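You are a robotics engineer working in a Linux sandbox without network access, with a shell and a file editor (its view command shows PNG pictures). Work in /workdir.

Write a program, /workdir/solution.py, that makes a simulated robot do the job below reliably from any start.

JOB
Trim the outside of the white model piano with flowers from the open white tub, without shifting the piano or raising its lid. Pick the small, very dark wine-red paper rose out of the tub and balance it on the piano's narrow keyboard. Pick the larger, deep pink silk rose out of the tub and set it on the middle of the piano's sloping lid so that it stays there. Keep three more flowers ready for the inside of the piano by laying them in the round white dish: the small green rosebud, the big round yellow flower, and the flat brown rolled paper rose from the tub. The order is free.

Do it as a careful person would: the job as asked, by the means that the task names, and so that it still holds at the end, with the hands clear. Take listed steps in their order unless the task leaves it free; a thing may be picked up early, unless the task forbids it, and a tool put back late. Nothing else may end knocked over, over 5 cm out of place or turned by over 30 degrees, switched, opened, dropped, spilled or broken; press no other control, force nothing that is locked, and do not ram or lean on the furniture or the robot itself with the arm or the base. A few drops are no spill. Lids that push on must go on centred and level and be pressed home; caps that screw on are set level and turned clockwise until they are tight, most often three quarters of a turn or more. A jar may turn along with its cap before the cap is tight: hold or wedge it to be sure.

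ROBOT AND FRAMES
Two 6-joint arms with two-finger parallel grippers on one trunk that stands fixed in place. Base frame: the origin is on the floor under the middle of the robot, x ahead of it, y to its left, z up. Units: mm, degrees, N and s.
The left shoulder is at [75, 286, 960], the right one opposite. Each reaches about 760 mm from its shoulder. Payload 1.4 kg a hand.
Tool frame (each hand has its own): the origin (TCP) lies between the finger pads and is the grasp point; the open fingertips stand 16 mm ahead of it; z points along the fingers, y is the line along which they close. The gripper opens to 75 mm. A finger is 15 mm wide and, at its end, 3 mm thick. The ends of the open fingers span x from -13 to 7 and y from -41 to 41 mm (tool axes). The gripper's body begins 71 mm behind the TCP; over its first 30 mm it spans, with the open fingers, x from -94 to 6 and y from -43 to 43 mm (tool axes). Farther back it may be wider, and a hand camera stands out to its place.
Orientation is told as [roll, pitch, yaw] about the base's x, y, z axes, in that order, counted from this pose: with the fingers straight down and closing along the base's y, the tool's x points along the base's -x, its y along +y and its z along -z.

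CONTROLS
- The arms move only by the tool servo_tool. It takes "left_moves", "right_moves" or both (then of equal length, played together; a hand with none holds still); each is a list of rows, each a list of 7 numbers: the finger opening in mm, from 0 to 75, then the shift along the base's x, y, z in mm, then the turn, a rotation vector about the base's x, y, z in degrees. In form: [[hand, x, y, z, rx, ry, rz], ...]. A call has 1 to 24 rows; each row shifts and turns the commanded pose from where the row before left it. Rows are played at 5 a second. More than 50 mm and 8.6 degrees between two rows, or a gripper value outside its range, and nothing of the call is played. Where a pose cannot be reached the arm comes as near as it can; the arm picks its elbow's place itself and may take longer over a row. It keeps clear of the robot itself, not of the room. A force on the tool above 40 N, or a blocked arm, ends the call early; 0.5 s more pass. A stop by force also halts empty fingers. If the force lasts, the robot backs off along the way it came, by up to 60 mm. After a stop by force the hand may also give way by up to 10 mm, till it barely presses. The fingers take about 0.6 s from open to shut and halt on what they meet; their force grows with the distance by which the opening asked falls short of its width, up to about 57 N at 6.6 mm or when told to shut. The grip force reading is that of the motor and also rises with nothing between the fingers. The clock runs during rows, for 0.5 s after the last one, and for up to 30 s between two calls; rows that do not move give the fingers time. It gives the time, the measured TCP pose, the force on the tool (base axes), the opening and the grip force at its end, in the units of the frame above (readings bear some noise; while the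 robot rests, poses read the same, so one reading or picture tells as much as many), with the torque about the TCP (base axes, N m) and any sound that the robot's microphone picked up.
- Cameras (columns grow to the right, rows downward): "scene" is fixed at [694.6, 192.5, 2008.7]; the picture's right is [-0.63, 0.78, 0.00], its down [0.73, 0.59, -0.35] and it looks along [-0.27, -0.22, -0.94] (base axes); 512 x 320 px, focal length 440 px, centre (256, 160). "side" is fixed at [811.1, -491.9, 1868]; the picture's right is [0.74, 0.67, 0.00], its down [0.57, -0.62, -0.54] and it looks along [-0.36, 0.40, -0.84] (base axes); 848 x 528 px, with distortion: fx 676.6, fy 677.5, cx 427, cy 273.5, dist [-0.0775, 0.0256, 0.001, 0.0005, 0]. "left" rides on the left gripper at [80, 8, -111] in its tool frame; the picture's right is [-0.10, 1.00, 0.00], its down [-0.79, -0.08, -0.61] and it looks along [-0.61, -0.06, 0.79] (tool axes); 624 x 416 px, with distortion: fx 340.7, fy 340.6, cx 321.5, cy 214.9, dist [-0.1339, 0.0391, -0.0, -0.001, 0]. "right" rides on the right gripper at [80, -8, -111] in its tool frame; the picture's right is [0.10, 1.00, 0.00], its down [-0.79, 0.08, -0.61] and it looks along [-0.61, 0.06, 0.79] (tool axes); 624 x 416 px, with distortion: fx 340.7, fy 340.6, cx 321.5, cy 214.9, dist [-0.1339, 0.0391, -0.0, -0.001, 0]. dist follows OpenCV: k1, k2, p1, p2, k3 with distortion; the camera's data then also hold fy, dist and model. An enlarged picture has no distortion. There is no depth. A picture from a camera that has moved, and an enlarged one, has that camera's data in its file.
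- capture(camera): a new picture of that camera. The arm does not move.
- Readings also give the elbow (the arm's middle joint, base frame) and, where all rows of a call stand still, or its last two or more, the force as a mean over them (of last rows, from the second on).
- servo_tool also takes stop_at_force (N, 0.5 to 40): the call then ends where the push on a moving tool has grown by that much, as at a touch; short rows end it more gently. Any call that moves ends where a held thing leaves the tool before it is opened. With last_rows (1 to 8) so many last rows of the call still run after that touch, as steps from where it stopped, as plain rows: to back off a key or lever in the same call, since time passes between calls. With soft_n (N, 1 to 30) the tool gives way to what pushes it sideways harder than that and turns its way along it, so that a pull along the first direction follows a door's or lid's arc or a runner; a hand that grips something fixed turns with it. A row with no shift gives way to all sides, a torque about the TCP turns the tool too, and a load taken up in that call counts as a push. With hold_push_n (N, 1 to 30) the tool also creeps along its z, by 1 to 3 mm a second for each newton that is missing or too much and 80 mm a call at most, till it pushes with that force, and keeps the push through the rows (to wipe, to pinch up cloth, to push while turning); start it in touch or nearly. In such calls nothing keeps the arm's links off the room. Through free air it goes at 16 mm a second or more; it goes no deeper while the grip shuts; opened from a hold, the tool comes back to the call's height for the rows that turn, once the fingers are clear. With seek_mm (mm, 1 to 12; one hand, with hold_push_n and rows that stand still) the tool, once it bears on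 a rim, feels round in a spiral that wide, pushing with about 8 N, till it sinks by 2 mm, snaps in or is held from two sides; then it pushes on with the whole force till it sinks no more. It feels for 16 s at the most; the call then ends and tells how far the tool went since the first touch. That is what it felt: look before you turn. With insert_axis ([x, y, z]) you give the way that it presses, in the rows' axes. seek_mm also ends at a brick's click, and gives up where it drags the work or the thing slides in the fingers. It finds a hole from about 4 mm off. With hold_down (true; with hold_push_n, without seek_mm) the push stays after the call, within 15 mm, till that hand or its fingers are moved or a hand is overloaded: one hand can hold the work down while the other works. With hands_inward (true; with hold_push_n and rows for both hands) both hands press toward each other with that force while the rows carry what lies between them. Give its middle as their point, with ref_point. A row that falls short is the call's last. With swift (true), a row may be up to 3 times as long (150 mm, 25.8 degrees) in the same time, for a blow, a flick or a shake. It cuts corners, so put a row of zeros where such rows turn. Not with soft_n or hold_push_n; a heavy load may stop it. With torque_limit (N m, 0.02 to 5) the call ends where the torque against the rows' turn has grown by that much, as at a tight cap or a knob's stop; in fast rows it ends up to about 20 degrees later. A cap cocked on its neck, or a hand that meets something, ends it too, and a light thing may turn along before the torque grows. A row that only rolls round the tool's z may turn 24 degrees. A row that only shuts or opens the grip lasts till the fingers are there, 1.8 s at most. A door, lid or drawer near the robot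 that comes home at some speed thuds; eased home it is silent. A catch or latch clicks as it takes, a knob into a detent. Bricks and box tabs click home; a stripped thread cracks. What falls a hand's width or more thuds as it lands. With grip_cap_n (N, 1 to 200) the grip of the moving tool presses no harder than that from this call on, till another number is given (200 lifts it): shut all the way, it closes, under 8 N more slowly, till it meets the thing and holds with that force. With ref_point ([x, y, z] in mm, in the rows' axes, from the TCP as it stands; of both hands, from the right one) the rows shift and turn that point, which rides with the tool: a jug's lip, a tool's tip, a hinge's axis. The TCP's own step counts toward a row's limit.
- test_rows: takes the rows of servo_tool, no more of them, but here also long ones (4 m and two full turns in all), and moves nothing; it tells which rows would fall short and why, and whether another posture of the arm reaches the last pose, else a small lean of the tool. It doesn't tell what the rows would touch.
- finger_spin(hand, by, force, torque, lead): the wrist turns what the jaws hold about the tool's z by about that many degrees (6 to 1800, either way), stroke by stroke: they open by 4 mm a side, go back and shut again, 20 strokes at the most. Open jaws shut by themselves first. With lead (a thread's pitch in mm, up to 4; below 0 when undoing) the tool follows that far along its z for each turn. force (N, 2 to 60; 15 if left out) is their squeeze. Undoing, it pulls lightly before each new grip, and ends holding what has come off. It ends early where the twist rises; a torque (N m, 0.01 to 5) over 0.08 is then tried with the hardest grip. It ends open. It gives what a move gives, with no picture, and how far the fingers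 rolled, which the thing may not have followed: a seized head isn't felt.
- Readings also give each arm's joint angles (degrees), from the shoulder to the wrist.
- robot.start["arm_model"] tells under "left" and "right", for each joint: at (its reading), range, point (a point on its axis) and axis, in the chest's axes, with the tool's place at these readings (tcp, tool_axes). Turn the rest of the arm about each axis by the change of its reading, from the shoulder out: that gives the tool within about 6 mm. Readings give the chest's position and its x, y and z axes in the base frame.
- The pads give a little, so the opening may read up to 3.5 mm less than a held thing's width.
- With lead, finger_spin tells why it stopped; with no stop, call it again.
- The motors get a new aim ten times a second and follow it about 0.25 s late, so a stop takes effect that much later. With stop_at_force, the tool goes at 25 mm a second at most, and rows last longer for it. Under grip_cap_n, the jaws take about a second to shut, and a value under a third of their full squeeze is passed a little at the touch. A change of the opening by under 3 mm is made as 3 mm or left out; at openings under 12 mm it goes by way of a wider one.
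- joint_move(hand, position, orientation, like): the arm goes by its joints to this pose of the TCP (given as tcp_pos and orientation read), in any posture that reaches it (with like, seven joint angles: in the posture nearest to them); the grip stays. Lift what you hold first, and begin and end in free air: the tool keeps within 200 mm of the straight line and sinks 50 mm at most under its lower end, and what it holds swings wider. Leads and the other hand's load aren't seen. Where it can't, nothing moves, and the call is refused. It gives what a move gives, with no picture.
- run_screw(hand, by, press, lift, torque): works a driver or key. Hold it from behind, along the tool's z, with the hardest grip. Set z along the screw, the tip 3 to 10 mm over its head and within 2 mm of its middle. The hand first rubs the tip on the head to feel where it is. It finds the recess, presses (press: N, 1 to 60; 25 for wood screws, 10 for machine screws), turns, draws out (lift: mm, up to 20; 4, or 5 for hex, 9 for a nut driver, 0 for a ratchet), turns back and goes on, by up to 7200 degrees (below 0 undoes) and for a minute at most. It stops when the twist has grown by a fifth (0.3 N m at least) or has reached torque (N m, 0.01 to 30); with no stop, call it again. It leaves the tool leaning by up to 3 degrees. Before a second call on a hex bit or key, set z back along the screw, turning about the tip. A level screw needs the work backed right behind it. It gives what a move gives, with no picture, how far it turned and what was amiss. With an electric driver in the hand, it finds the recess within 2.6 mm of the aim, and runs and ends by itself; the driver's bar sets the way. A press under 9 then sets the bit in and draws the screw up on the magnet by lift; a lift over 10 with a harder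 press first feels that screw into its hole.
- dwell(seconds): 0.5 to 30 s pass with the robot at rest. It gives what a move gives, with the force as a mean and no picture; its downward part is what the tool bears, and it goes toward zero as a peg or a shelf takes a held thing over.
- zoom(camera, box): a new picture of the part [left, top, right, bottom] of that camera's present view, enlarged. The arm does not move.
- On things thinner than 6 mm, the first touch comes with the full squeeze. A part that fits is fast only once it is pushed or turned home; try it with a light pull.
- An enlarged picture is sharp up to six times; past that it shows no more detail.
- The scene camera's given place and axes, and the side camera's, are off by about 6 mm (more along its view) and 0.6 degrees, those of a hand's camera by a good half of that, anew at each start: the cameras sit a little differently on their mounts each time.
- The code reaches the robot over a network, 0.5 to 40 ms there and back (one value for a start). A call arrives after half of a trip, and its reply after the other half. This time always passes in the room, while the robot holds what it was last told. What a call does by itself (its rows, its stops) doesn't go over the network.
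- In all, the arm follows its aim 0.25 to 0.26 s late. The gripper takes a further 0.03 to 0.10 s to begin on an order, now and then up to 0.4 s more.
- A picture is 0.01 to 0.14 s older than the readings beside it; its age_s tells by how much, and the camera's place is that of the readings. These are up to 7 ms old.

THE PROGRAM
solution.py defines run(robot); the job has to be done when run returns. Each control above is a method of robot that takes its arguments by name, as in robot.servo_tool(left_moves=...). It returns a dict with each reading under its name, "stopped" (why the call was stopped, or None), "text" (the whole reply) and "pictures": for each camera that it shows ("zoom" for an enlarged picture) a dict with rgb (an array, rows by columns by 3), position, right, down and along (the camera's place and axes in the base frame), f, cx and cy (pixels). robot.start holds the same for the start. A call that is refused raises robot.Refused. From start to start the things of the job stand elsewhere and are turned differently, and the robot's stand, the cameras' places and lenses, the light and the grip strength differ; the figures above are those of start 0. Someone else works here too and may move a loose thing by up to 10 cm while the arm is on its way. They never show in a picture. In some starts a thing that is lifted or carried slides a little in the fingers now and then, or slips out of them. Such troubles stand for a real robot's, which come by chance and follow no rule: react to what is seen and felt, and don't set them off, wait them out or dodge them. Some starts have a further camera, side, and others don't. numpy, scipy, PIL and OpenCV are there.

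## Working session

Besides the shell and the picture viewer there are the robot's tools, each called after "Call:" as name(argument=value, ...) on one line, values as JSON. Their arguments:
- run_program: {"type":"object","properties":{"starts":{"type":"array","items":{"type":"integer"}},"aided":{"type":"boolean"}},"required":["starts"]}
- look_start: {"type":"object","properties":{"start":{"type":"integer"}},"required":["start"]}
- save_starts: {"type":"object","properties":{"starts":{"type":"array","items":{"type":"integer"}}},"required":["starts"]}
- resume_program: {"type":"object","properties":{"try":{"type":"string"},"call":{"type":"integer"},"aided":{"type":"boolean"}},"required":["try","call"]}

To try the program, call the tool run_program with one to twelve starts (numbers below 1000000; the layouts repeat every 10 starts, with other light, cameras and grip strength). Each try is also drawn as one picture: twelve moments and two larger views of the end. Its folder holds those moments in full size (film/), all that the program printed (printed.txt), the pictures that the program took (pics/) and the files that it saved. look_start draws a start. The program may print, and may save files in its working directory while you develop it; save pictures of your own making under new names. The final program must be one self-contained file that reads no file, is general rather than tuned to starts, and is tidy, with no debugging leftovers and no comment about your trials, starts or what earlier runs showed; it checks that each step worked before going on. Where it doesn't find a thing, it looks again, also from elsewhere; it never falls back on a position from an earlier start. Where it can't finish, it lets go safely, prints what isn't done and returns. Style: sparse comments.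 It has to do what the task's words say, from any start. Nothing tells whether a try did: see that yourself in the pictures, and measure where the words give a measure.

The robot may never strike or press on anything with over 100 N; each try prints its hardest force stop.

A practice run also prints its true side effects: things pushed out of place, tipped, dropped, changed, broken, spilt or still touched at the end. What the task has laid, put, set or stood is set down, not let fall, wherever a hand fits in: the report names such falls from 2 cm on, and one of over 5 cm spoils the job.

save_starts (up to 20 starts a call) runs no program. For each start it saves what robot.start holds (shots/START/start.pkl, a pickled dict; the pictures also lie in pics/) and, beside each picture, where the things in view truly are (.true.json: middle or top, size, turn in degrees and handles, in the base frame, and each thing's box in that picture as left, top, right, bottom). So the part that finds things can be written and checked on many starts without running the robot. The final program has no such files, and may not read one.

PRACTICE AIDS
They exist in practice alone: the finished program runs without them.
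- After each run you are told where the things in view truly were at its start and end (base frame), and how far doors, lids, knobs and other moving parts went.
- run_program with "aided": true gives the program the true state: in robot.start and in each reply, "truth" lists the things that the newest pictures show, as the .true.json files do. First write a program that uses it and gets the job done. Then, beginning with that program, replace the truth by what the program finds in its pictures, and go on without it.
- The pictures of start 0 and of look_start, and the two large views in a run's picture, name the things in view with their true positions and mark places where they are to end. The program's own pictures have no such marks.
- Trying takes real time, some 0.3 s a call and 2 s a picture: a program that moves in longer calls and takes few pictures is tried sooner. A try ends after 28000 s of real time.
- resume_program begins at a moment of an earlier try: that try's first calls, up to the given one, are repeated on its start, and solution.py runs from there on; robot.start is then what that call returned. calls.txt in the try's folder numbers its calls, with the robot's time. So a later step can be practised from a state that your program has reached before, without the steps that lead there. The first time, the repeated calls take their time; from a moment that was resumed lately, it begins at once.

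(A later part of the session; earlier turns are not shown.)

```bash
cd /workdir && cat src/50_bench.py src/60_plan.py
```

```text
@dataclass(frozen=True)
class Kind:
    name: str
    hue: float
    radius: float
    height: float
    bite: float  # how far behind the fingertips its middle is held
    squeeze: float


PINK = Kind("pink silk rose", 17, 21.5, 30, 9, 2.5)
WINE = Kind("wine-red paper rose", 36, 14, 23, 6.5, 1.0)
YELLOW = Kind("yellow flower", 78, 21.5, 29, 9.5, 2.0)
GREEN = Kind("green rosebud", 91, 13, 26, 8, 1.5)
ROLLED = Kind("rolled paper rose", 74, 12, 15, 3, 2.0)
KINDS = (YELLOW, PINK, WINE, GREEN, ROLLED)


@dataclass
class Flower:
    kind: Kind
    middle: np.ndarray
    ellipse: np.ndarray

    def half_width(self, direction):
        direction = direction[..., :2] / (norm(direction[..., :2])[..., None] + 1e-9)
        return np.sqrt(np.einsum("...i,ij,...j", direction, self.ellipse, direction))

    def distance(self, points):
        offset = points - self.middle
        return prism(norm(offset[..., :2]) - self.half_width(offset), offset[..., 2] - self.kind.height / 2)


def prism(side, top):
    """Distance from an upright body, given those from its side and from its top."""
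    return np.hypot(np.maximum(side, 0), np.maximum(top, 0)) + np.minimum(np.maximum(side, top), 0)


def box_side(points, middle, half, radius=0.0):
    x, y = np.moveaxis(np.abs(points[..., :2] - middle) - half + radius, -1, 0)
    return prism(x, y) - radius


def rounded_box(half, radius):
    angles = np.radians([90 * quarter + a for quarter in range(4) for a in range(0, 91, 15)])
    corners = np.repeat([[1, 1], [-1, 1], [-1, -1], [1, -1]], 7, axis=0) * (np.array(half) - radius)
    points = corners + radius * np.c_[np.cos(angles), np.sin(angles)]
    return spread(np.vstack([points, points[:1]]), 2.0)


class Piano:
    """Frame: x along the keys to the lid's high side, y from the wall behind the keys to the tail."""
    name, YAWS, LEAST_FIT = "piano", 360, 0.25
    KEYS, SLOPE = 61.0, 11.9
    LID = np.array([(-80.3, -4), (-73, -4), (-71, 0), (63, 0), (65, -4), (69.3, -4), (69.3, 40), (68, 48), (64, 55),
                    (55, 61), (43, 69), (36, 77), (32.5, 85), (31.5, 95), (31.5, 155), (30, 167), (26, 180),
                    (20, 190), (10, 200), (0, 204.5), (-12, 207), (-25, 208), (-40, 206.5), (-52, 203.5),
                    (-62, 198), (-70, 191), (-76, 182), (-79, 172), (-80.3, 160), (-80.3, -4)])
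    BLACK_KEYS = [-71.2 + 6.78 * k for k in range(1, 21) if k % 7 in (1, 2, 4, 5, 6)]

    def __init__(self):
        edge = spread(self.LID, 2.0)
        self.outline = lifted(edge, self.lid_height(edge))
        self.grid = Grid.over([-200, -150], np.array([200, 330]), 1.0)
        inside = self.grid.fill(self.LID)
        self.side = distance_transform_edt(1 - inside) - distance_transform_edt(inside)

    def lid_height(self, points):
        return 113 + (np.clip(points[..., 0], -80, 70) + 21.7) * np.tan(np.radians(self.SLOPE))

    def lid_side(self, points):
        return sample(self.side, self.grid.index(points)[..., ::-1])

    def ground(self, points):
        keys = np.where(box_side(points, [0, -12], [76, 13.5]) < 0, self.KEYS, 0)
        return np.where(self.lid_side(points) < 0, self.lid_height(points), keys)

    def distance(self, points):
        z = points[..., 2]
        over_lid = z - self.lid_height(points)
        return np.min([prism(self.lid_side(points), over_lid),
                       prism(box_side(points, [0, -12], [76, 13.5]), z - self.KEYS),
                       prism(box_side(np.abs(points) * [1, -1, 1], [74.5, -12], [2, 16]), z - 85)
                       + 99 * (points[..., 1] > 4),
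                       prism(box_side(points, [44, 38], [27, 36]), over_lid - 4),
                       prism(box_side(points, [2, 178], [21, 29]), over_lid - 4),
                       *(prism(box_side(points, [-73, y], [23, 13]), over_lid - 5) for y in (41, 133))], axis=0)


class Tub:
    name, YAWS = "tub", 180
    FLOOR, RIM, HALF = 3.0, 58.0, np.array([104.0, 68.0])
    outline = lifted(rounded_box(HALF, 28), RIM)

    def side(self, points):
        return box_side(points, [0, 0], self.HALF, 28)

    def ground(self, points):
        return np.where(self.side(points) < 0, self.FLOOR, 0)

    def distance(self, points):
        side, z = self.side(points), points[..., 2]
        wall = np.maximum(side, -side - np.interp(z, [0, self.RIM], [8.5, 5]))
        return np.minimum(prism(wall, z - self.RIM), prism(side, z - self.FLOOR))


class Dish:
    name, YAWS, LEAST_FIT = "dish", 1, 0.6
    FLOOR, RIM, FLAT, RADIUS = 8.0, 24.0, 32.0, 55.0
    outline = lifted(rounded_box([RADIUS, RADIUS], RADIUS - 0.01), RIM)

    def ground(self, points):
        return np.interp(norm(points[..., :2]), [self.FLAT, self.RADIUS], [self.FLOOR, self.RIM], right=0)

    def distance(self, points):
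        out, z = norm(points[..., :2]), points[..., 2]
        slope = np.arctan2(self.RIM - self.FLOOR, self.RADIUS - self.FLAT)
        wall = (z - self.FLOOR) * np.cos(slope) - (out - self.FLAT) * np.sin(slope)
        return np.maximum(np.minimum(z - self.FLOOR, wall), prism(out - self.RADIUS, z - self.RIM))


PIANO, TUB, DISH = Piano(), Tub(), Dish()


class Bench:
    """What is known to stand on the table."""

    def __init__(self, table):
        self.table, self.places, self.flowers = table, {}, {}
        self.upset = set()

    def ground(self, points):
        heights = [thing.ground(pose.local(points)) for thing, pose in self.places.items()]
        return self.table + np.max([np.zeros(points.shape[:-1]), *heights], axis=0)

    def distance(self, points, without=None):
        return np.min([points[..., 2] - self.table,
                       *(thing.distance(pose.local(points)) for thing, pose in self.places.items()),
                       *(flower.distance(points) for kind, flower in self.flowers.items() if kind != without)], axis=0)

    def footing(self, spot):
        """The pose of a thing's foot that stands at this spot."""
        piano = self.places[PIANO]
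        on_lid = PIANO.lid_side(piano.local([spot]))[0] < 0 and spot[2] > piano.p[2] + Piano.KEYS
        return Pose(spot, turn(-piano.R[:, 1] * Piano.SLOPE * on_lid))

    def shows(self, eye, flower):
        """Whether nothing that is known hides any part of the flower from this point."""
        radius, length = flower.kind.radius, norm(eye - flower.middle)
        run = np.arange(radius, min(length, 220), 4.0)
        line = flower.middle + (eye - flower.middle) * run[:, None] / length
        needed = np.where(run < 2.5 * radius, 0.4 * flower.kind.height, radius * (1 - run / length) + 5)
        return (self.distance(line, flower.kind) > needed).all()

    def resting(self, view, pixel, height):
        """The farthest unhidden point on a line of sight that lies that high above its ground."""
        line = view.hit(pixel, self.table + height + np.arange(135, -0.01, -0.5)[:, None])
        below = line[:, 2] - height < self.ground(line) + 0.26
        entries = np.flatnonzero(below & ~np.r_[False, below[:-1]])
        unhidden = np.minimum.accumulate(self.distance(line))[entries] > -3
        return line[entries[max(unhidden.sum() - 1, 0)]]


@lru_cache
def hand_shape(hand, opening):
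    """Points on the gripper in the tool's frame, and the share of the usual margin that each can do without."""
    points = []
    for z in (16, 12, 7, 1, -6, -14, -22, -30, -38, -46, -54):
        front = np.interp(z, [-54, -48, -38, -27, 16], [-96, -73, -53, -43, -5])
        thickness = np.interp(z, [-54, -35, -10, 16], [19, 16, 7.5, 3])
        points += [(x, side * (opening / 2 + t), z) for x in np.linspace(front, 6.5, int((6.5 - front) / 9) + 2)
                   for side in (-1, 1) for t in (0, thickness)]
    points += [(x, y, z) for x in (-96, -62, -28, 7) for y in np.linspace(-44, 44, 7) for z in (-56, -78, -101)]
    middle = 8 if hand == "left" else -8
    camera = spread([(-15, -117), (71, -117), (88.5, -104), (101, -123), (84, -138)], 9.0)
    points += [(x, middle + y, z) for x, z in camera for y in (-15, 0, 15)]
    points = np.array(points, float)
    return points, np.interp(points[:, 2], [-10, 12], [0, 4])


@dataclass
class Site:
    """Where a flower is to stand: its foot's pose, on what, and the side from which it comes in."""
    foot: Pose
    cost: float = 0.0
    thing: object = None
    away: np.ndarray = field(default_factory=lambda: np.zeros(3))


@dataclass
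class Hold:
    """A way to have the hand at a flower; middle is the flower's middle in the tool's frame."""
    cost: float
    pose: Pose
    lean: tuple
    opening: int
    middle: np.ndarray
    width: float
    site: Site
    rise: float = HOVER

    @property
    def hover(self):
        return self.pose.shifted(UP * self.rise + self.site.away * 10)


@dataclass
class Plan:
    """A transfer of one flower, with the corners of the way to it and of the way with it."""
    arm: Arm
    flower: Flower
    grasp: Hold
    setting: Hold
    approach: list = None
    carry: list = None

    @property
    def cost(self):
        tilt, roll = self.grasp.lean
        return self.grasp.cost + self.setting.cost + 0.05 * tilt + 0.1 * abs(roll)


def cheapest_first(options):
    return sorted(options, key=lambda option: option.cost)


class Planner:
    MARGIN = 3.5
    LEANS = [(tilt, roll) for tilt in range(0, 46, 5) for roll in (0, -6, 6, -12, 12)]

    def __init__(self, bench):
        self.bench = bench

    def room(self, arm, poses, opening, kind=None):
        points, spare = hand_shape(arm.hand, round(opening))
        return (self.bench.distance(np.array([pose(points) for pose in poses]), kind) + spare).min(1)

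    def holds(self, arm, flower, lean, middle, site):
        """The best hold for each heading that has room."""
        kind, (x, y, _), found = flower.kind, flower.middle - arm.chain.points[0], []
        slant = kind.height * abs(np.sin(np.radians(lean[1])))
        # A flower on its side is held across its bloom, which is its long way.
        width_cost = -0.4 if kind in self.bench.upset else 0.15
        for swing in range(-60, 61, 10):
            axes = attitude(np.degrees(np.arctan2(y, x)) + swing, *lean)
            width, options = 2 * flower.half_width(axes[:, 1]), []
            axes = site.foot.R @ axes
            for gap, cost in ((7.5, 0), (4, 2)):
                pose, opening = Pose(flower.middle - axes @ middle, axes), int(min(width + 2 * gap + slant, FULL_OPENING))
                room = self.room(arm, [pose.shifted(UP * 2 * bool(site.thing))], opening, kind)[0]
                if room > self.MARGIN:
                    cost += site.cost + 40 * np.exp(-room / 2.5) + 0.02 * abs(swing) + width_cost * (width - 2 * kind.radius)
                    options.append(Hold(cost, pose, lean, opening, middle, width, site))
                if room > 7:
                    break
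            found += cheapest_first(options)[:1]
        return found

    def in_sight(self, arm, flower, hold):
        """The hold, begun from high enough for the hand's camera to see the whole flower."""
        eye = hold.pose(arm.mount.p)
        for rise in np.arange(HOVER, 90, 6):
            if self.bench.shows(eye + UP * rise, flower):
                return replace(hold, rise=rise, cost=hold.cost + 0.04 * (rise - HOVER))
        return replace(hold, cost=hold.cost + 3)

    def best_in_reach(self, arm, holds):
        found = []
        for hold in cheapest_first(holds):
            if all(hold.cost < other.cost for other in found) and arm.reaches(hold.pose) and arm.reaches(hold.hover, 2):
                found.append(replace(hold, cost=hold.cost + 0.12 * max(0, 60 - arm.joints(hold.pose)[2])))
        return cheapest_first(found)[0] if found else None

    def transfer(self, arm, flower, sites):
        """The best plan by which this arm takes a flower and sets it down, as it stood, at one of the sites."""
        kind, plans = flower.kind, []
        origin = Site(self.bench.footing(flower.middle - UP * kind.height / 2))
        deepest = kind.bite + 2 * (kind in self.bench.upset)
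        for lean, shortfall in product(self.LEANS, (0, 2, 4) if kind in self.bench.upset else (0, 2)):
            middle = np.array([0.5, 0, 16 - deepest + shortfall])
            grasps = self.holds(arm, flower, lean, middle, replace(origin, cost=1.5 * shortfall))
            grasp = self.best_in_reach(arm, [self.in_sight(arm, flower, hold) for hold in grasps])
            if grasp is None:
                continue
            settings = []
            for site in sites:
                placed_flower = Flower(kind, site.foot(UP * kind.height / 2), np.eye(2) * (grasp.width / 2) ** 2)
                settings += self.holds(arm, placed_flower, lean, middle, site)
            setting = self.best_in_reach(arm, settings)
            if setting:
                plans.append(Plan(arm, flower, grasp, setting))
        for plan in cheapest_first(plans):
            grasp, setting = plan.grasp, plan.setting
            plan.approach = self.route(arm, arm.pose, grasp.hover, grasp.opening)
            plan.carry = self.carry(arm, kind, grasp, setting)
            if plan.approach and plan.carry and arm.admits(
                    [*plan.approach, grasp.hover, grasp.pose.shifted(-8 * UP), *plan.carry, setting.hover, setting.pose.shifted(-8 * UP)]):
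                return plan
        return None

    def carry(self, arm, kind, grasp, setting):
        """From the tub to the piano the way leads over open table, not over the gap between the two."""
        ends = grasp.pose, setting.hover
        if setting.site.thing is PIANO and TUB.side(self.bench.places[TUB].local(grasp.pose.p)) < 0:
            axes = grasp.pose.moved(grasp.pose.step_to(setting.hover) / 2).R
            front = Pose(self.bench.places[PIANO]([40, -115, 80]), axes)
            legs = [self.route(arm, a, b, grasp.width, kind, grasp.middle) for a, b in ((ends[0], front), (front, ends[1]))]
            if all(legs):
                return legs[0] + legs[1]
        return self.route(arm, *ends, grasp.width, kind, grasp.middle)

    def route(self, arm, start, goal, opening, kind=None, load=None, insist=False):
        """The two corners of a low way up, over and down; load is a held flower's middle in the tool's frame."""

        def room(poses):
            space = self.room(arm, poses, opening, kind)
            if load is not None:
                space = np.minimum(space, self.bench.distance(np.array([p(load) for p in poses]), kind) - kind.radius)
            return space.min()

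        def raised(pose, z):
            outward = np.cross(pose.p - arm.chain.points[0], UP)
            for lean in range(0, 25, 6):
                corner = Pose(lifted(pose.p, max(z, pose.p[2])), turn(outward / norm(outward) * lean) @ pose.R)
                if arm.reaches(corner):
                    return corner
            return None

        best = (-np.inf, None)
        for z in np.arange(50, 240, 10) + self.bench.table:
            up, down = raised(start, z), raised(goal, z)
            if up is None or down is None:
                continue
            over, legs = [up, *between(up, down, 10)], between(start, up, 10) + between(down, goal, 10)
            slack = min(room(over) - 14, room(legs) - min(room([start, goal]), 6) + 0.5)
            if slack > (best[0] if insist else 0) and all(arm.reaches(pose, 1.5) for pose in over[::4]):
                best = (slack, [up, down])
                if slack > 0:
                    break
        return best[1]
```

```bash
cd /workdir && cat src/20_chain.py src/30_calib.py src/55_sight.py
```

```text
class Chain:
    """Kinematics of one arm, in terms of its readings."""
    JOINTS = [0, 1, 3, 4, 5, 6]

    def __init__(self, start, hand):
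        model = {k: np.array(v) for k, v in start["arm_model"][hand].items()}
        chest = Pose(np.array(start["chest position"]), np.array(start["chest axes"]).T)
        self.rest, self.limits = model["at"][self.JOINTS], model["range"][self.JOINTS]
        self.points = chest(model["point"][self.JOINTS])
        axes = model["axis"][self.JOINTS] @ chest.R.T
        self.axes = axes / norm(axes)[:, None]
        self.tool = chest @ Pose(model["tcp"], Rotation.from_matrix(model["tool_axes"].T).as_matrix())

    def forward(self, q):
        """The tool's pose, its change per degree of each joint, and each joint's lever for gravity."""
        shift, rotation, axes, points = np.zeros(3), np.eye(3), [], []
        for axis, point, step in zip(self.axes, self.points, turn(self.axes * (q - self.rest)[:, None])):
            axes.append(rotation @ axis)
            points.append(rotation @ point + shift)
            rotation = rotation @ step
            shift = points[-1] - rotation @ point
        tool, axes, points = Pose(shift, rotation) @ self.tool, np.array(axes), np.array(points)
        jacobian = np.vstack([np.radians(np.cross(axes, tool.p - points)).T, axes.T])
        return tool, jacobian, np.cross(axes, points[-1] - points)[:, 2] / 300

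    def solve(self, pose, q=None):
        """Joint angles for a pose, regardless of their limits; None if it is too far."""
        q = np.array(self.rest if q is None else q, float)
        for _ in range(25):
            tool, jacobian, _ = self.forward(q)
            miss = tool.step_to(pose)
            if norm(miss) < 0.02:
                return q
            step = np.linalg.solve(jacobian.T @ jacobian + 1e-4 * np.eye(6), jacobian.T @ miss)
            q += step * min(1.0, 25 / np.abs(step).max())
            q[2] = max(q[2], 0.0)
        return None

    def leeway(self, q):
        return -np.inf if q is None else min((q - self.limits[:, 0]).min(), (self.limits[:, 1] - q).min())


def grain(image, valid):
    """The fine pattern of a top view, freed from light and shade."""
    weight = valid.astype(np.float32)
    level = np.log(image.astype(np.float32).mean(2) + 8) * weight
    fine, coarse = (blur(level, s) / (blur(weight, s) + 1e-6) for s in (1.0, 3.3))
    detail = (fine - coarse) * weight
    return detail / (np.sqrt(blur(detail ** 2, 4)) + 0.003)


class TableMap:
    """The table's grain as the scene camera shows it."""
    PATCH = 16

    def __init__(self, view, z):
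        self.grid, self.z, self.view = Grid.over(*WORK_AREA, 0.6), z, view
        self.grain = grain(*view.top_view(self.grid, z))

    def window(self, points, margin=0):
        index = self.grid.index(points)
        low = np.clip(np.floor(index.min(0)) - margin, 0, self.grid.shape).astype(int)
        high = np.clip(np.ceil(index.max(0)) + margin, 0, self.grid.shape).astype(int)
        return np.s_[low[0]:high[0], low[1]:high[1]], Grid(self.grid.point(low), tuple(high - low), self.grid.cell)

    def pairs(self, view, search):
        """Spots of the table where a view shows them, and where the map has them."""
        half, reach = self.PATCH, int(search / self.grid.cell)
        spots = view.hit(np.mgrid[0.03:0.98:26j, 0.04:0.8:17j].reshape(2, -1).T * view.size, self.z)
        index = np.unique(np.round(self.grid.index(spots[footprint(view, spots) < 2.8]) / 12) * 12, axis=0)
        index = index[((index > half + reach) & (index < np.array(self.grid.shape) - half - reach)).all(1)]
        pairs = []
        if len(index):
            window, part = self.window(self.grid.point(index), half + 2)
            image, valid = view.top_view(part, self.z)
            pattern = grain(image, valid)
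        for i, j in index.astype(int):
            a, b = i - window[0].start, j - window[1].start
            patch = np.s_[a - half:a + half, b - half:b + half]
            if not valid[patch].all():
                continue
            around = self.grain[i - half - reach:i + half + reach, j - half - reach:j + half + reach]
            score = cv2.matchTemplate(around, pattern[patch], cv2.TM_CCOEFF_NORMED)
            _, best, _, (v, u) = cv2.minMaxLoc(score)
            if best > 0.42 and 0 < min(u, v) and max(u, v) < 2 * reach:
                ridge = (score > 0.7 * best).sum() > 40
                fine = peak_offset(*score[u - 1:u + 2, v]), peak_offset(*score[u, v - 1:v + 2])
                if not ridge:
                    pairs.append([[i, j], [i + u - reach + fine[0], j + v - reach + fine[1]]])
        return lifted(self.grid.point(np.reshape(pairs, (-1, 2, 2))), self.z).swapaxes(0, 1)

    def match(self, view, search):
        """Pixels of a view and the scene camera's pixels of the same spots on the table."""
        for radius in (search, 3):
            seen, mapped = self.pairs(view, radius)
            if len(seen) < 10:
                return None
            _, agree = cv2.findHomography(seen[:, :2].copy(), mapped[:, :2].copy(), cv2.RANSAC, 0.6 + radius / 40)
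            if agree is None or agree.sum() < 10:
                return None
            pixels, mapped = view.project(seen[agree.ravel() > 0]), mapped[agree.ravel() > 0]

            def misses(step):
                moved = replace(view, pose=view.pose.moved(step))
                return np.r_[(moved.hit(pixels, self.z) - mapped)[:, :2].ravel(), step / [30, 30, 30, 5, 5, 5]]

            fit = least_squares(misses, np.zeros(6), loss="soft_l1", f_scale=0.4)
            view = replace(view, pose=view.pose.moved(fit.x))
        good = norm(fit.fun[:-6].reshape(-1, 2)) < 0.9
        return (pixels[good], self.view.project(mapped[good])) if good.sum() >= 10 else None


def footprint(view, points):
    """Length on the table that one pixel covers at these points."""
    return norm(points - view.pose.p) ** 2 / np.abs(view.pose.p[2] - points[..., 2]) / view.f


def peak_offset(before, peak, after):
    return 0.5 * (before - after) / np.minimum(before - 2 * peak + after, -1e-9)


class Calibration:
    """Kalman filter for the scene camera's error, the table's height and the errors of the arms.

    An arm's share: joint offsets, sag, its base's pose, the camera's twist, and passing play.
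    """
    ROOM = np.array([7, 7, 10, 0.6, 0.6, 0.6, 40])
    ARM = np.array([0.4, 0.5, 0.5, 2.5, 2.5, 2.5, 0.4, 0.4, 1.2, 2.0, 2.0, 2.0, 0.2, 0.2,
                    0.35, 0.35, 0.35, 0.8, 0.8, 0.5, 0.12, 0.12, 0.15])

    def __init__(self, table):
        self.state = np.zeros(7 + 2 * len(self.ARM))
        self.cover = np.diag(np.r_[self.ROOM, self.ARM, self.ARM] ** 2)
        self.guess, self.last, self.free = table, {}, np.arange(7)

    @property
    def table(self):
        return self.guess + self.state[6]

    def share(self, hand):
        return 7 + len(self.ARM) * HANDS.index(hand) + np.arange(len(self.ARM))

    def fading(self, hand, tool):
        step = self.last.get(hand, tool).step_to(tool)
        return np.exp(-(norm(step[:3]) + 3 * norm(step[3:])) / 150)

    def effects(self, chain, q):
        tool, jacobian, lever = chain.forward(q)
        base_tilt = np.vstack([np.radians(np.cross(np.eye(3)[:2], tool.p - chain.points[0])).T, np.eye(3, 2)])
        return np.hstack([jacobian, (jacobian * lever)[:, 1:4], np.eye(6, 3), base_tilt,
                          np.vstack([np.zeros((3, 3)), tool.R]), np.eye(6)])

    def error(self, hand, chain, q, tool):
        """The step from the tool's read pose to its true one."""
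        share = self.state[self.share(hand)]
        share[-6:] *= self.fading(hand, tool)
        return self.effects(chain, q) @ share

    def scene(self, view):
        return replace(view, pose=view.pose.moved(self.state[:6]))

    def update(self, hand, chain, q, tool, view, scene_view, pixels, scene_pixels):
        """Takes in matched pixels; the view's pose is that of its camera in the tool's frame."""
        play, keep = self.share(hand)[-6:], np.ones(len(self.state))
        keep[play] = self.fading(hand, tool)
        state, cover = self.state * keep, self.cover * np.outer(keep, keep)
        cover[play, play] += (1 - keep[play] ** 2 + 0.05) * self.ARM[-6:] ** 2
        link = np.zeros((13, len(state)))
        link[:6, self.share(hand)], link[6 + self.free, self.free] = self.effects(chain, q), 1
        link = link[:6 + len(self.free)]
        prior, scatter = link @ state, link @ cover @ link.T
        whiten = np.linalg.inv(np.linalg.cholesky(scatter))

        def misses(x):
            room = np.r_[x[6:], state[len(self.free):7]]
            seen = replace(view, pose=tool.moved(x[:6]) @ view.pose)
            spots = seen.hit(pixels, self.guess + room[6])
            mapped = replace(scene_view, pose=scene_view.pose.moved(room[:6])).hit(scene_pixels, self.guess + room[6])
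            noise = 0.15 + 0.2 * footprint(seen, spots)
            return np.r_[whiten @ (x - prior), ((spots - mapped)[:, :2] / noise[:, None]).ravel()]

        fit = least_squares(misses, prior, method="lm")
        if np.sqrt(np.mean(fit.fun[len(prior):] ** 2)) > 1.5 or norm(fit.fun[:len(prior)]) > 9:
            return False
        gain = cover @ link.T @ np.linalg.inv(scatter)
        self.state = state + gain @ (fit.x - prior)
        self.cover = cover - gain @ (scatter - np.linalg.inv(fit.jac.T @ fit.jac)) @ gain.T
        self.last[hand] = tool
        return True

    def fix_room(self):
        """From here on the scene camera and the table define the frame."""
        room = self.cover[:, :7]
        self.cover = self.cover - room @ np.linalg.solve(room[:7], room.T)
        self.free = np.arange(0)


def mount_error(views):
    """How far a hand camera sits from its told place, judged by the outline of the open fingers."""
    view, image = views[0], blur(np.mean([v.rgb.mean(2) for v in views], 0), 0.8)
    edge = spread([[5, 45.2, -8], [5, 40.8, 16], [5, 38.1, 16], [-6, 37.7, 15], [-28, 38.2, -10]], 1.0)

    def score(shifts):
        shifts = (shifts @ view.pose.R.T)[:, None]
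        return np.mean([np.tanh(-side * contrast(image, view.project(edge * [1, side, 1] - shifts), 1.0) / 25)
                        for side in (-1, 1)], axis=(0, 2))

    shift, fit = best_of(score, [0, 0, 0], [12, 12, 15], [1, 1, 3])
    if fit < 0.6:
        raise Trouble("a hand camera does not show its fingers")
    return view.pose.R @ shift


def brightness(rgb, sigma):
    return np.log(blur(rgb.astype(np.float32).mean(2), sigma) + 8)


def chroma(rgb, valid, sigma=1.2):
    """Redness and yellowness, relative to the mostly neutral surroundings."""
    r, g, b = np.moveaxis(np.log(blur(rgb.astype(np.float32), sigma) + 6), -1, 0)
    tint = np.dstack([r - g, (r + g) / 2 - b])
    return (tint - np.median(tint[valid], axis=0)) * valid[..., None]


def placed(points, tries):
    """Points of a thing for each row of x, y, z and yaw."""
    cos, sin = np.cos(np.radians(tries[:, 3:])), np.sin(np.radians(tries[:, 3:]))
    x, y, z = points.T
    return np.stack([cos * x - sin * y, sin * x + cos * y, z + 0 * cos], -1) + tries[:, None, :3]


def stance(pose):
    return np.r_[pose.p, np.degrees(np.arctan2(pose.R[1, 0], pose.R[0, 0]))]


def standing(row):
    return Pose(row[:3], turn([0, 0, row[3]]))


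def fit_outline(view, thing, near, shown=slice(None)):
    """A light thing's pose near a guess, and how much of its outline shows."""
    scale = view.scale(near.p)
    level = brightness(view.rgb, max(0.7 * scale, 0.8))

    def score(tries):
        edge = view.project(placed(thing.outline, tries))
        return np.tanh(contrast(level, edge, max(scale, 1.0)) / 0.12)[:, shown].mean(1)

    row, fit = best_of(score, stance(near), [5, 5, 0, 3 * (thing.YAWS > 1)], [1.25, 1.25, 1, 0.75])
    return standing(row), fit


def search_outline(view, thing, table):
    """Likely poses of a light thing anywhere in the work area."""
    grid = Grid.over(*WORK_AREA + [[-80], [80]], 2.0)
    image, valid = view.top_view(grid, table + thing.outline[:, 2].mean(), blur(view.rgb, 1.0))
    slope = np.dstack(np.gradient(brightness(image, 1.3))) * cv2.erode(np.uint8(valid), np.ones((9, 9)))[..., None]
    slope = np.float32(slope / (norm(slope)[..., None] + 0.03))
    middle, found = thing.outline[:, :2].mean(0), []
    half = int(norm(thing.outline[:, :2] - middle).max() / grid.cell) + 2
    for yaw in range(0, thing.YAWS, 3):
        rotation = turn([0, 0, yaw])[:2, :2]
        edge = (thing.outline[:, :2] - middle) @ rotation.T
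        stencil = np.zeros((2 * half + 1, 2 * half + 1, 2), np.float32)
        np.add.at(stencil, tuple(np.int32(np.round(edge / grid.cell) + half).T), np.gradient(edge, axis=0)[:, ::-1] * [-1, 1])
        score = cv2.matchTemplate(slope, stencil, cv2.TM_CCORR)
        spot = np.unravel_index(score.argmax(), score.shape)
        found.append((score.max(), *(grid.point(np.add(spot, half)) - rotation @ middle), table, yaw))
    return [standing(np.array(row[1:])) for row in sorted(found, reverse=True)[:2]]


def fit_keys(view, near):
    """The piano's pose from its black keys, and how well they show."""
    scale = view.scale(near([0, -8, Piano.KEYS]))
    level = brightness(view.rgb, 0.3 * scale)
    pairs = [[(x + side * 0.9, y), (x + side * 2.6, y)] for x in Piano.BLACK_KEYS for side in (-1, 1) for y in (-4, -7, -10)]
    pairs += [[(x + dx, -11.4), (x + dx, -14.6)] for x in Piano.BLACK_KEYS for dx in (-0.9, -0.3, 0.3, 0.9)]
    black, white = lifted(pairs, Piano.KEYS - 0.3).swapaxes(0, 1)
    sight = view.pose.p - near([0, -8, Piano.KEYS])
    axes = np.array([[*near.R[:, 0], 0], [*near.R[:, 1], 0], [*sight / sight[2], 0], [0, 0, 0, 1]])

    def score(tries):
        rows = stance(near) + tries @ axes
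        step = sample(level, view.project(placed(white, rows))) - sample(level, view.project(placed(black, rows)))
        return np.tanh(step / 0.7).mean(1)

    row, fit = best_of(score, np.zeros(4), [5, 7, 3, 1.5], [0.7, 1, 1, 0.75])
    return standing(stance(near) + row @ axes), fit


def facing(view, point):
    """A frame at the point whose z points at the camera."""
    z = (view.pose.p - point) / norm(view.pose.p - point)
    y = np.cross(z, view.pose.R[:, 1])
    y /= norm(y)
    return Pose(np.asarray(point, float), np.c_[np.cross(y, z), y, z])


def find_blob(view, kind, near, reach, taken=()):
    """Points that cover a flower's silhouette, on the plane through near that faces the camera."""
    frame = facing(view, near)
    extent = reach + 2.2 * kind.radius
    grid = Grid.over([-extent, -extent], np.array([extent, extent]), 0.6 if reach < 50 else 1.0)
    image, valid = replace(view, pose=frame.inverse() @ view.pose).top_view(grid, 0)
    if not valid.any():
        return None
    tint = chroma(image, valid, 0.7 / grid.cell)
    hue, strength = np.degrees(np.arctan2(tint[..., 1], tint[..., 0])), norm(tint)
    calyx = (hue > 96) & (hue < 120) & (strength > 0.25) & (kind != GREEN)
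    calyx = blur(np.float32(calyx), 1.5 / grid.cell) > 0.05
    member = np.float32(np.clip((strength - 0.08) / 0.12, 0, 1) * (calyx | (np.abs(hue - kind.hue) < 20)))
    spots = grid.points()
    for other in taken:
        sight = frame.local(other.middle) - frame.local(view.pose.p)
        spot = sight[:2] * norm(view.pose.p - near) / -sight[2]
        member[norm(spots - spot) < other.kind.radius] = 0
    size = kind.radius / grid.cell
    ring = norm(np.moveaxis(np.mgrid[-int(1.6 * size):int(1.6 * size) + 1, -int(1.6 * size):int(1.6 * size) + 1], 0, -1)) / size
    core, rim = ring < 0.8, (ring > 1.2) & (ring < 1.6)
    score = cv2.filter2D(member, -1, np.float32(core / core.sum() - 1.3 * rim / rim.sum())) * (norm(spots) <= reach)
    for _ in range(6):
        peak = np.unravel_index(score.argmax(), score.shape)
        if score[peak] < 0.4:
            break
        away = norm(spots - spots[peak]) / kind.radius
        score[away < 1] = 0
        petals = (away < 0.9) & (strength > 0.15) & ~calyx
        if petals.sum() < 0.25 * (away < 0.9).sum() or abs(np.median(hue[petals]) - kind.hue) > 10:
            continue
        mask = cv2.morphologyEx(np.uint8((member > 0.5) & (away < 1.45)), cv2.MORPH_OPEN, np.ones((3, 3)))
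        outlines = cv2.findContours(cv2.morphologyEx(mask, cv2.MORPH_CLOSE, np.ones((5, 5))), cv2.RETR_EXTERNAL, cv2.CHAIN_APPROX_NONE)[0]
        if outlines:
            mask = cv2.fillConvexPoly(np.zeros_like(mask), cv2.convexHull(max(outlines, key=cv2.contourArea)), 1)
            return frame(lifted(spots[mask > 0], 0.0))
    return None


def shift_between(before, after, middle, radius):
    """How far a held thing has moved across the line of sight between two pictures, and how sure that is."""
    frame = facing(before, middle)
    grid = Grid.over([-radius - 14] * 2, np.array([radius + 14] * 2), 0.4)
    old, new = (replace(view, pose=frame.inverse() @ view.pose).top_view(grid, 0)[0] for view in (before, after))
    old, new = (brightness(image, 1.0) - brightness(image, 6.0) for image in (old, new))
    core = np.s_[35:-35, 35:-35]
    score = cv2.matchTemplate(new, old[core], cv2.TM_CCOEFF_NORMED, mask=np.uint8(norm(grid.points()) < radius)[core])
    peak = np.unravel_index(score.argmax(), score.shape)
    return frame.R @ lifted((np.array(peak) - 35) * grid.cell, 0.0), score[peak]
```

```bash
cd /workdir && ls runs | tail -40; cat slips.py slips2.py tr.py rel.py
```

```text
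061_start1
062_start1
063_start1
064_start12
065_start14
066_start12
067_start1
067_start12
067_start13
067_start15
068_start12
069_start12
070_start12
071_start1
072_start1
073_start1
074_start16
074_start17
074_start18
075_start18
076_start17
076_start18
076_start19
077_start20
077_start21
077_start22
077_start23
077_start24
077_start25
077_start27
077_start29
078_start22
079_start22
080_start22
081_start22
081_start29
081_start30
081_start31
081_start34
081_start36
import pickle,sys,glob,re,numpy as np
R={}
for pat in sys.argv[1:]:
  for r in sorted(glob.glob(f'runs/{pat}*')):
    try: T=open(r+'/trace.txt').read().split('\n');s,log=pickle.load(open(r+'/log.pkl','rb'))
    except Exception: continue
    cur=None;o=[]
    for l in T:
        w=l.split()
        if len(w)<2 or not w[0].isdigit(): continue
        if w[1]=='PLAN': kind=w[2][:4];hand='left' if ' left ' in l else 'right';cur=None
        if w[1]=='grip' and float(w[2])>10:
            n=int(w[0]);F=[]
            for nm,k,rep in log[n-1:]:
                if nm=='servo_tool':
                    if k.get(hand+'_moves',[[1]])[-1][0]!=0 or rep['stopped'] or rep[hand+'_opening']<10: break
                    F.append(rep[hand+'_gripper_force'])
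            cur=[kind,np.mean(F) if F else 0,''];o.append(cur)
        if cur and w[1]=='INJECT': cur[2]='i'
        if cur and not cur[2] and w[1]=='PRINT' and ('left the tool' in l or 'slipped' in l): cur[2]='!'
        if cur and not cur[2] and 'felt' in w and (float(w[w.index('felt')+1])>1.5 or float(w[w.index('seen')+1])>1.5): cur[2]='s'
    print(r[5:],' '.join(f'{k[0]}{f:.1f}{x}' for k,f,x in o))
    for k,f,x in o:
        if x!='i': R.setdefault(k,[]).append((round(f,1),x))
for k,v in R.items(): print(k,' '.join(f'{f}{x}' for f,x in sorted(v)))
import pickle,sys,glob,re,numpy as np
for pat in sys.argv[2:]:
  for r in sorted(glob.glob(f'runs/{pat}*')):
    T=open(r+'/trace.txt').read().split('\n');s,log=pickle.load(open(r+'/log.pkl','rb'))
    for l in T:
        w=l.split()
        if len(w)<2 or not w[0].isdigit(): continue
        if w[1]=='PLAN': kind=w[2][:4];hand='left' if ' left ' in l else 'right'
        if w[1]=='grip' and kind[0] in sys.argv[1]:
            n=int(w[0])-1;F=[]
            while log[n-1][0]=='servo_tool' and log[n-1][1][hand+'_moves'][-1][0]==0: n-=1
            for nm,k,rep in log[n:n+14]:
                if nm=='servo_tool':
                    if k.get(hand+'_moves',[[1]])[-1][0]!=0: break
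                    F.append(('' if 'grip_cap_n' in k else '>')+f"{rep[hand+'_opening']}:{rep[hand+'_gripper_force']}"+('!' if rep['stopped'] else ''))
                    if rep['stopped']: break
            print(r[5:].replace('start',''),kind[0],' '.join(F[:7]))
import sys,glob,re
r=sorted(glob.glob(f'/workdir/runs/{sys.argv[1]}*'),key=len)[0]
lo,hi=(int(sys.argv[2]),int(sys.argv[3])) if len(sys.argv)>3 else (0,99999)
out=[];g=[]
for l in open(r+'/trace.txt'):
    w=l.split()
    if not w or not w[0].isdigit(): out.append(l.rstrip());continue
    if not lo<=int(w[0])<=hi: continue
    if w[1]=='grip': out.append(f'{w[0]} GRIP {w[2]}:{w[3]}');continue
    if w[1]=='true' and g: g.append('('+w[2][0]+' '+' '.join(re.findall(r'-?\d+',l)[1:])+')');continue
    if g: out.append('  grip '+' '.join(g));g=[]
    if w[1]=='true':
        s='('+w[2]+' '+' '.join(re.findall(r'-?\d+',l)[1:])+')'
        if out and out[-1].startswith('  T'): out[-1]+=s
        else: out.append(f'  T{w[0]} '+s)
        continue
    out.append(re.sub(r'\s+',' ',l).replace('[ ','[').replace(' ]',']')[:150])
print('\n'.join(o if len(o)<420 else o[:200]+' ... '+o[-200:] for o in out))
import pickle,sys,glob,re,numpy as np
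from main import *
np.set_printoptions(suppress=True,precision=1,linewidth=200)
N={'wine-red':'wine-red paper rose','pink':'pink silk rose','green':'green rosebud','yellow':'yellow ranunculus','rolled':'rolled paper rose'}
for pat in sys.argv[2:]:
  for r in sorted(glob.glob(f'runs/{pat}*')):
    s,log=pickle.load(open(r+'/log.pkl','rb'));kind=None;last=None;T=open(r+'/trace.txt').read().split('\n');out=[]
    for l in T:
        w=l.split()
        if len(w)>2 and w[1]=='PLAN': kind=w[2]
        if len(w)>2 and w[1]=='place' and float(w[2])<5 and kind[0] in sys.argv[1]:
            n=int(w[0]);off=np.array(re.findall(r'-?\d+\.\d*',l.split('off')[1]),float)
            if log[n][0]!='servo_tool' or list(log[n][1].values())[0][-1][0]==0: continue
            t=[{x['name']:x for x in log[i][2]['truth']} for i in (n-1,n,n+1)]
            if any(N[kind] not in x for x in t): continue
            a,b,c=(x[N[kind]] for x in t);o=f"{kind[:4]} est {float(w[2])+off[2]:.1f} drop {a['centre'][2]-b['centre'][2]:.0f} tilt {a['tilt']}>{b['tilt']}>{c['tilt']} move {norm(np.subtract(c['centre'],a['centre'])[:2]):.0f}"
            if kind=='wine-red':
                kb=t[0]['piano keyboard'];R=turn([0,0,kb['yaw']]);P=Pose(np.array(kb['top'])+R@[0,12,0],R)
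                o+=f" y {P.local(a['centre'])[1]:.1f} (off {off@R[:,1]:.1f}) > {P.local(c['centre'])[1]:.1f} z {P.local(a['centre'])[2]:.0f}"
            out.append(o)
    print(r[5:],' | '.join(out))
```

```bash
cd /workdir && python slips.py 076 077 081 && python slips2.py w 076 077 081 && python slips2.py gyp 081
```

```text
076_start17 p1.6! p1.9i r3.1i r4.3 g7.4i g3.9 y0.8i y3.6 w1.7! w2.9i w2.0 p1.3 p2.4
076_start18 p1.1i r1.1i r3.2 g1.1i g1.8 y2.0i y2.5 w3.0i w2.8
076_start19 p1.2i p2.6 r4.4i r2.7 g2.3i g1.1! g1.2 y1.3i y1.7 w2.1i
077_start20 p2.8s r5.0 g0.8! g1.2! g0.9 y1.6! y1.0! w3.7 y1.0! y1.7
077_start21 p2.9 r3.8 g1.5 y3.8 w1.5
077_start22 p2.3 r1.2 g2.2 y1.8 w1.9 w1.8
077_start23 p2.3 r2.9 g1.0 y4.5 w1.0
077_start24 p1.9 r1.4 g3.5 y1.5 w1.6s
077_start25 p2.2 r2.9 g3.2 y1.5 w1.5
077_start27 p2.0 r5.4 g2.6 y4.5 w1.2
077_start29 p2.2 r5.2 g3.1 y2.3 w2.1
081_start22 p1.9 r5.6 g1.4 y1.3 w1.8
081_start29 p1.9! p2.3 r2.8 g3.5 y3.1! y1.3 w1.6
081_start30 p1.8 r6.2 g2.8 y2.8s w0.5! w0.9! w1.5! w0.5! w1.7
081_start31 p1.5 r2.3 g1.1 y3.1 w1.0
081_start34 p2.7 r2.9 g3.0 y4.0 w1.0
081_start36 p5.1s r2.8 g1.0 y4.1 w0.7! w2.9
pink 1.3 1.5 1.6! 1.8 1.8! 1.9 1.9 2.0 2.2 2.2 2.3 2.3 2.3 2.4 2.6 2.7 2.8s 2.9 5.1s
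roll 1.2 1.4 2.3 2.7 2.8 2.8 2.9 2.9 2.9 3.2 3.8 4.3 5.0 5.2 5.4 5.6 6.2
gree 0.8! 0.9 1.0 1.0 1.1 1.1! 1.2 1.2! 1.4 1.5 1.8 2.2 2.6 2.8 3.0 3.1 3.2 3.5 3.5 3.9
yell 1.0! 1.0! 1.3 1.3 1.5 1.5 1.6! 1.7 1.7 1.8 2.3 2.5 2.8s 3.1 3.1! 3.6 3.8 4.0 4.1 4.5 4.5
wine 0.5! 0.5! 0.7! 0.9! 1.0 1.0 1.0 1.2 1.5 1.5 1.5! 1.6 1.6s 1.7 1.7! 1.8 1.8 1.9 2.0 2.1 2.8 2.9 3.7
076_17 w 23.0:1.1 23.0:1.7 >10.9:0.0!
076_17 w 23.8:7.6 19.9:4.3 19.9:4.1 >19.9:4.7 >38.1:0.0
076_17 w 26.3:2.3 26.3:2.0 >26.3:2.0 >26.3:2.4 >26.3:2.0 >26.3:1.8 >26.3:2.1
076_18 w 22.4:2.8 22.4:3.4 >22.4:2.7 >0.0:2.2
076_18 w 25.5:3.4 25.2:2.6 >25.2:3.1 >25.2:3.2 >25.2:2.6 >25.2:2.6 >25.2:2.2
076_19 w 21.3:3.2 21.7:3.1 >21.7:3.1 >25.5:0.1 >0.0:19.9
077_20 w 21.7:14.6 19.4:4.0 19.4:3.4 >19.4:3.7 >19.4:3.9 >19.4:3.9 >19.4:3.5
077_21 w 22.3:0.8 22.3:2.1 >22.3:1.9 >22.3:1.9 >22.3:1.6 >22.3:1.2 >22.3:0.9
077_22 w 22.4:2.1 22.4:1.9 >22.4:2.1 >22.4:2.0 >22.4:2.0 >22.4:1.4 >22.4:2.3
077_22 w 20.6:1.4 20.6:1.9 >20.6:1.6 >20.6:2.3 >20.6:2.3 >20.6:1.7 >20.6:1.4
077_23 w 25.9:0.6 25.9:0.5 >25.9:0.9 >25.9:0.1 >25.9:1.5 >25.9:1.2 >25.9:1.1
077_24 w 26.1:0.6 26.1:1.0 >26.1:0.7 >26.1:0.7 >26.1:1.1 >26.1:0.4 >26.1:0.7
077_25 w 24.4:1.2 24.4:1.2 >24.4:1.5 >24.4:1.6 >24.4:1.7 >24.4:1.4 >24.4:1.5
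077_27 w 24.2:1.3 24.2:1.6 >24.2:1.3 >24.2:1.6 >24.2:1.0 >24.2:1.3 >24.2:0.6
077_29 w 22.0:2.1 22.0:2.3 >22.0:2.3 >22.0:2.0 >22.0:2.0 >22.0:1.6 >22.0:2.3
081_22 w 22.1:1.5 22.1:1.7 >22.1:1.4 >22.1:1.5 >22.1:1.6 >22.1:2.4 >22.1:1.9
081_29 w 23.2:1.9 23.2:1.3 >23.2:2.2 >23.2:1.9 >23.2:1.6 >23.2:1.7 >23.2:1.1
081_30 w 24.8:0.7 24.8:0.4 >24.8:0.6 >0.0:13.4!
081_30 w 24.2:1.0 24.2:0.9 >9.4:0.2!
081_30 w 23.2:0.6 23.2:1.5 >10.1:0.1!
081_30 w 24.2:0.6 24.2:0.5 >11.0:0.1!
081_30 w 21.4:1.8 21.4:1.5 >21.4:1.7 >21.4:1.8 >21.4:1.9 >21.4:1.7 >21.4:1.4
081_31 w 25.8:0.4 25.8:1.0 >25.8:0.8 >25.8:1.2 >25.8:1.3 >25.8:0.5 >25.8:0.7
081_34 w 24.1:1.3 24.1:0.8 >24.1:1.0 >24.1:1.4 >24.1:0.8 >24.1:0.8 >24.1:0.7
081_36 w 25.7:0.7 25.7:0.7 >0.0:40.3!
081_36 w 26.7:1.0 22.0:3.7 22.0:3.1 >22.0:3.1 >22.0:3.1 >22.0:2.6 >22.0:2.6
081_22 p 39.4:4.8 38.8:2.0 38.8:1.6 >38.8:2.0 >38.8:1.8 >38.8:2.0 >38.8:1.5
081_22 g 25.3:1.1 25.3:1.9 >25.3:1.2 >25.3:1.1 >25.3:1.4 >25.3:1.2 >25.3:1.6
081_22 y 35.4:2.0 35.3:1.2 >35.3:1.6 >35.3:0.9 >35.3:1.9 >35.3:1.3 >35.3:1.0
081_29 p 36.1:4.1 35.5:2.0 35.5:2.1 >35.5:1.6 >17.7:0.1!
081_29 p 39.7:14.4 36.5:2.2 36.5:2.0 >36.5:2.3 >36.5:2.9 >36.5:2.3 >36.5:2.2
081_29 g 19.2:3.0 19.4:3.5 >19.4:4.1 >19.4:3.2 >19.4:3.5 >19.4:3.1 >19.4:3.5
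081_29 y 37.4:1.6 32.9:3.2 32.9:3.0 >32.9:3.2 >14.2:0.2!
081_29 y 37.6:1.2 37.6:1.0 >37.6:1.4 >37.6:1.5 >37.6:1.3 >37.6:1.3 >37.6:1.6
081_30 p 38.9:8.9 36.6:2.0 36.6:2.3 >36.6:1.4 >36.6:1.3 >36.6:1.8 >36.6:2.0
081_30 g 20.5:3.0 20.5:2.4 >20.5:3.1 >20.5:2.5 >20.5:3.0 >20.5:3.1 >20.5:2.7
081_30 y 34.7:5.8 34.0:1.9 34.0:2.3 >34.0:2.7 >30.4:2.8 >30.4:3.2 >30.4:2.6
081_31 p 39.5:1.7 39.5:1.5 >39.5:1.5 >39.5:1.9 >39.5:1.2 >39.5:1.5 >39.5:1.5
081_31 g 23.8:1.3 23.8:1.2 >23.8:1.1 >23.8:0.9 >23.8:1.3 >23.8:1.1 >23.8:1.2
081_31 y 32.7:13.1 30.6:2.8 30.6:3.4 >30.6:3.0 >30.6:2.8 >30.6:3.0 >30.6:3.2
081_34 p 36.0:3.0 35.9:2.9 >35.9:2.9 >35.9:2.5 >35.9:2.9 >35.9:2.8 >35.9:2.8
081_34 g 22.9:3.0 22.9:3.2 >22.9:2.8 >22.9:2.8 >22.9:2.8 >22.9:3.2 >22.9:3.4
081_34 y 37.9:1.7 32.5:3.9 32.5:4.0 >32.5:3.8 >32.5:4.3 >32.5:3.9 >32.5:4.0
081_36 p 37.5:10.7 35.6:2.2 35.6:1.9 >35.6:2.2 >35.6:2.3 >35.6:2.2 >33.8:17.2
081_36 g 25.7:0.9 25.7:1.1 >25.7:1.1 >25.7:0.9 >25.7:1.1 >25.7:1.0 >25.7:0.8
081_36 y 30.7:6.5 30.4:4.3 >30.4:4.1 >30.4:3.6 >30.4:4.3 >30.4:3.8 >30.4:4.4
```

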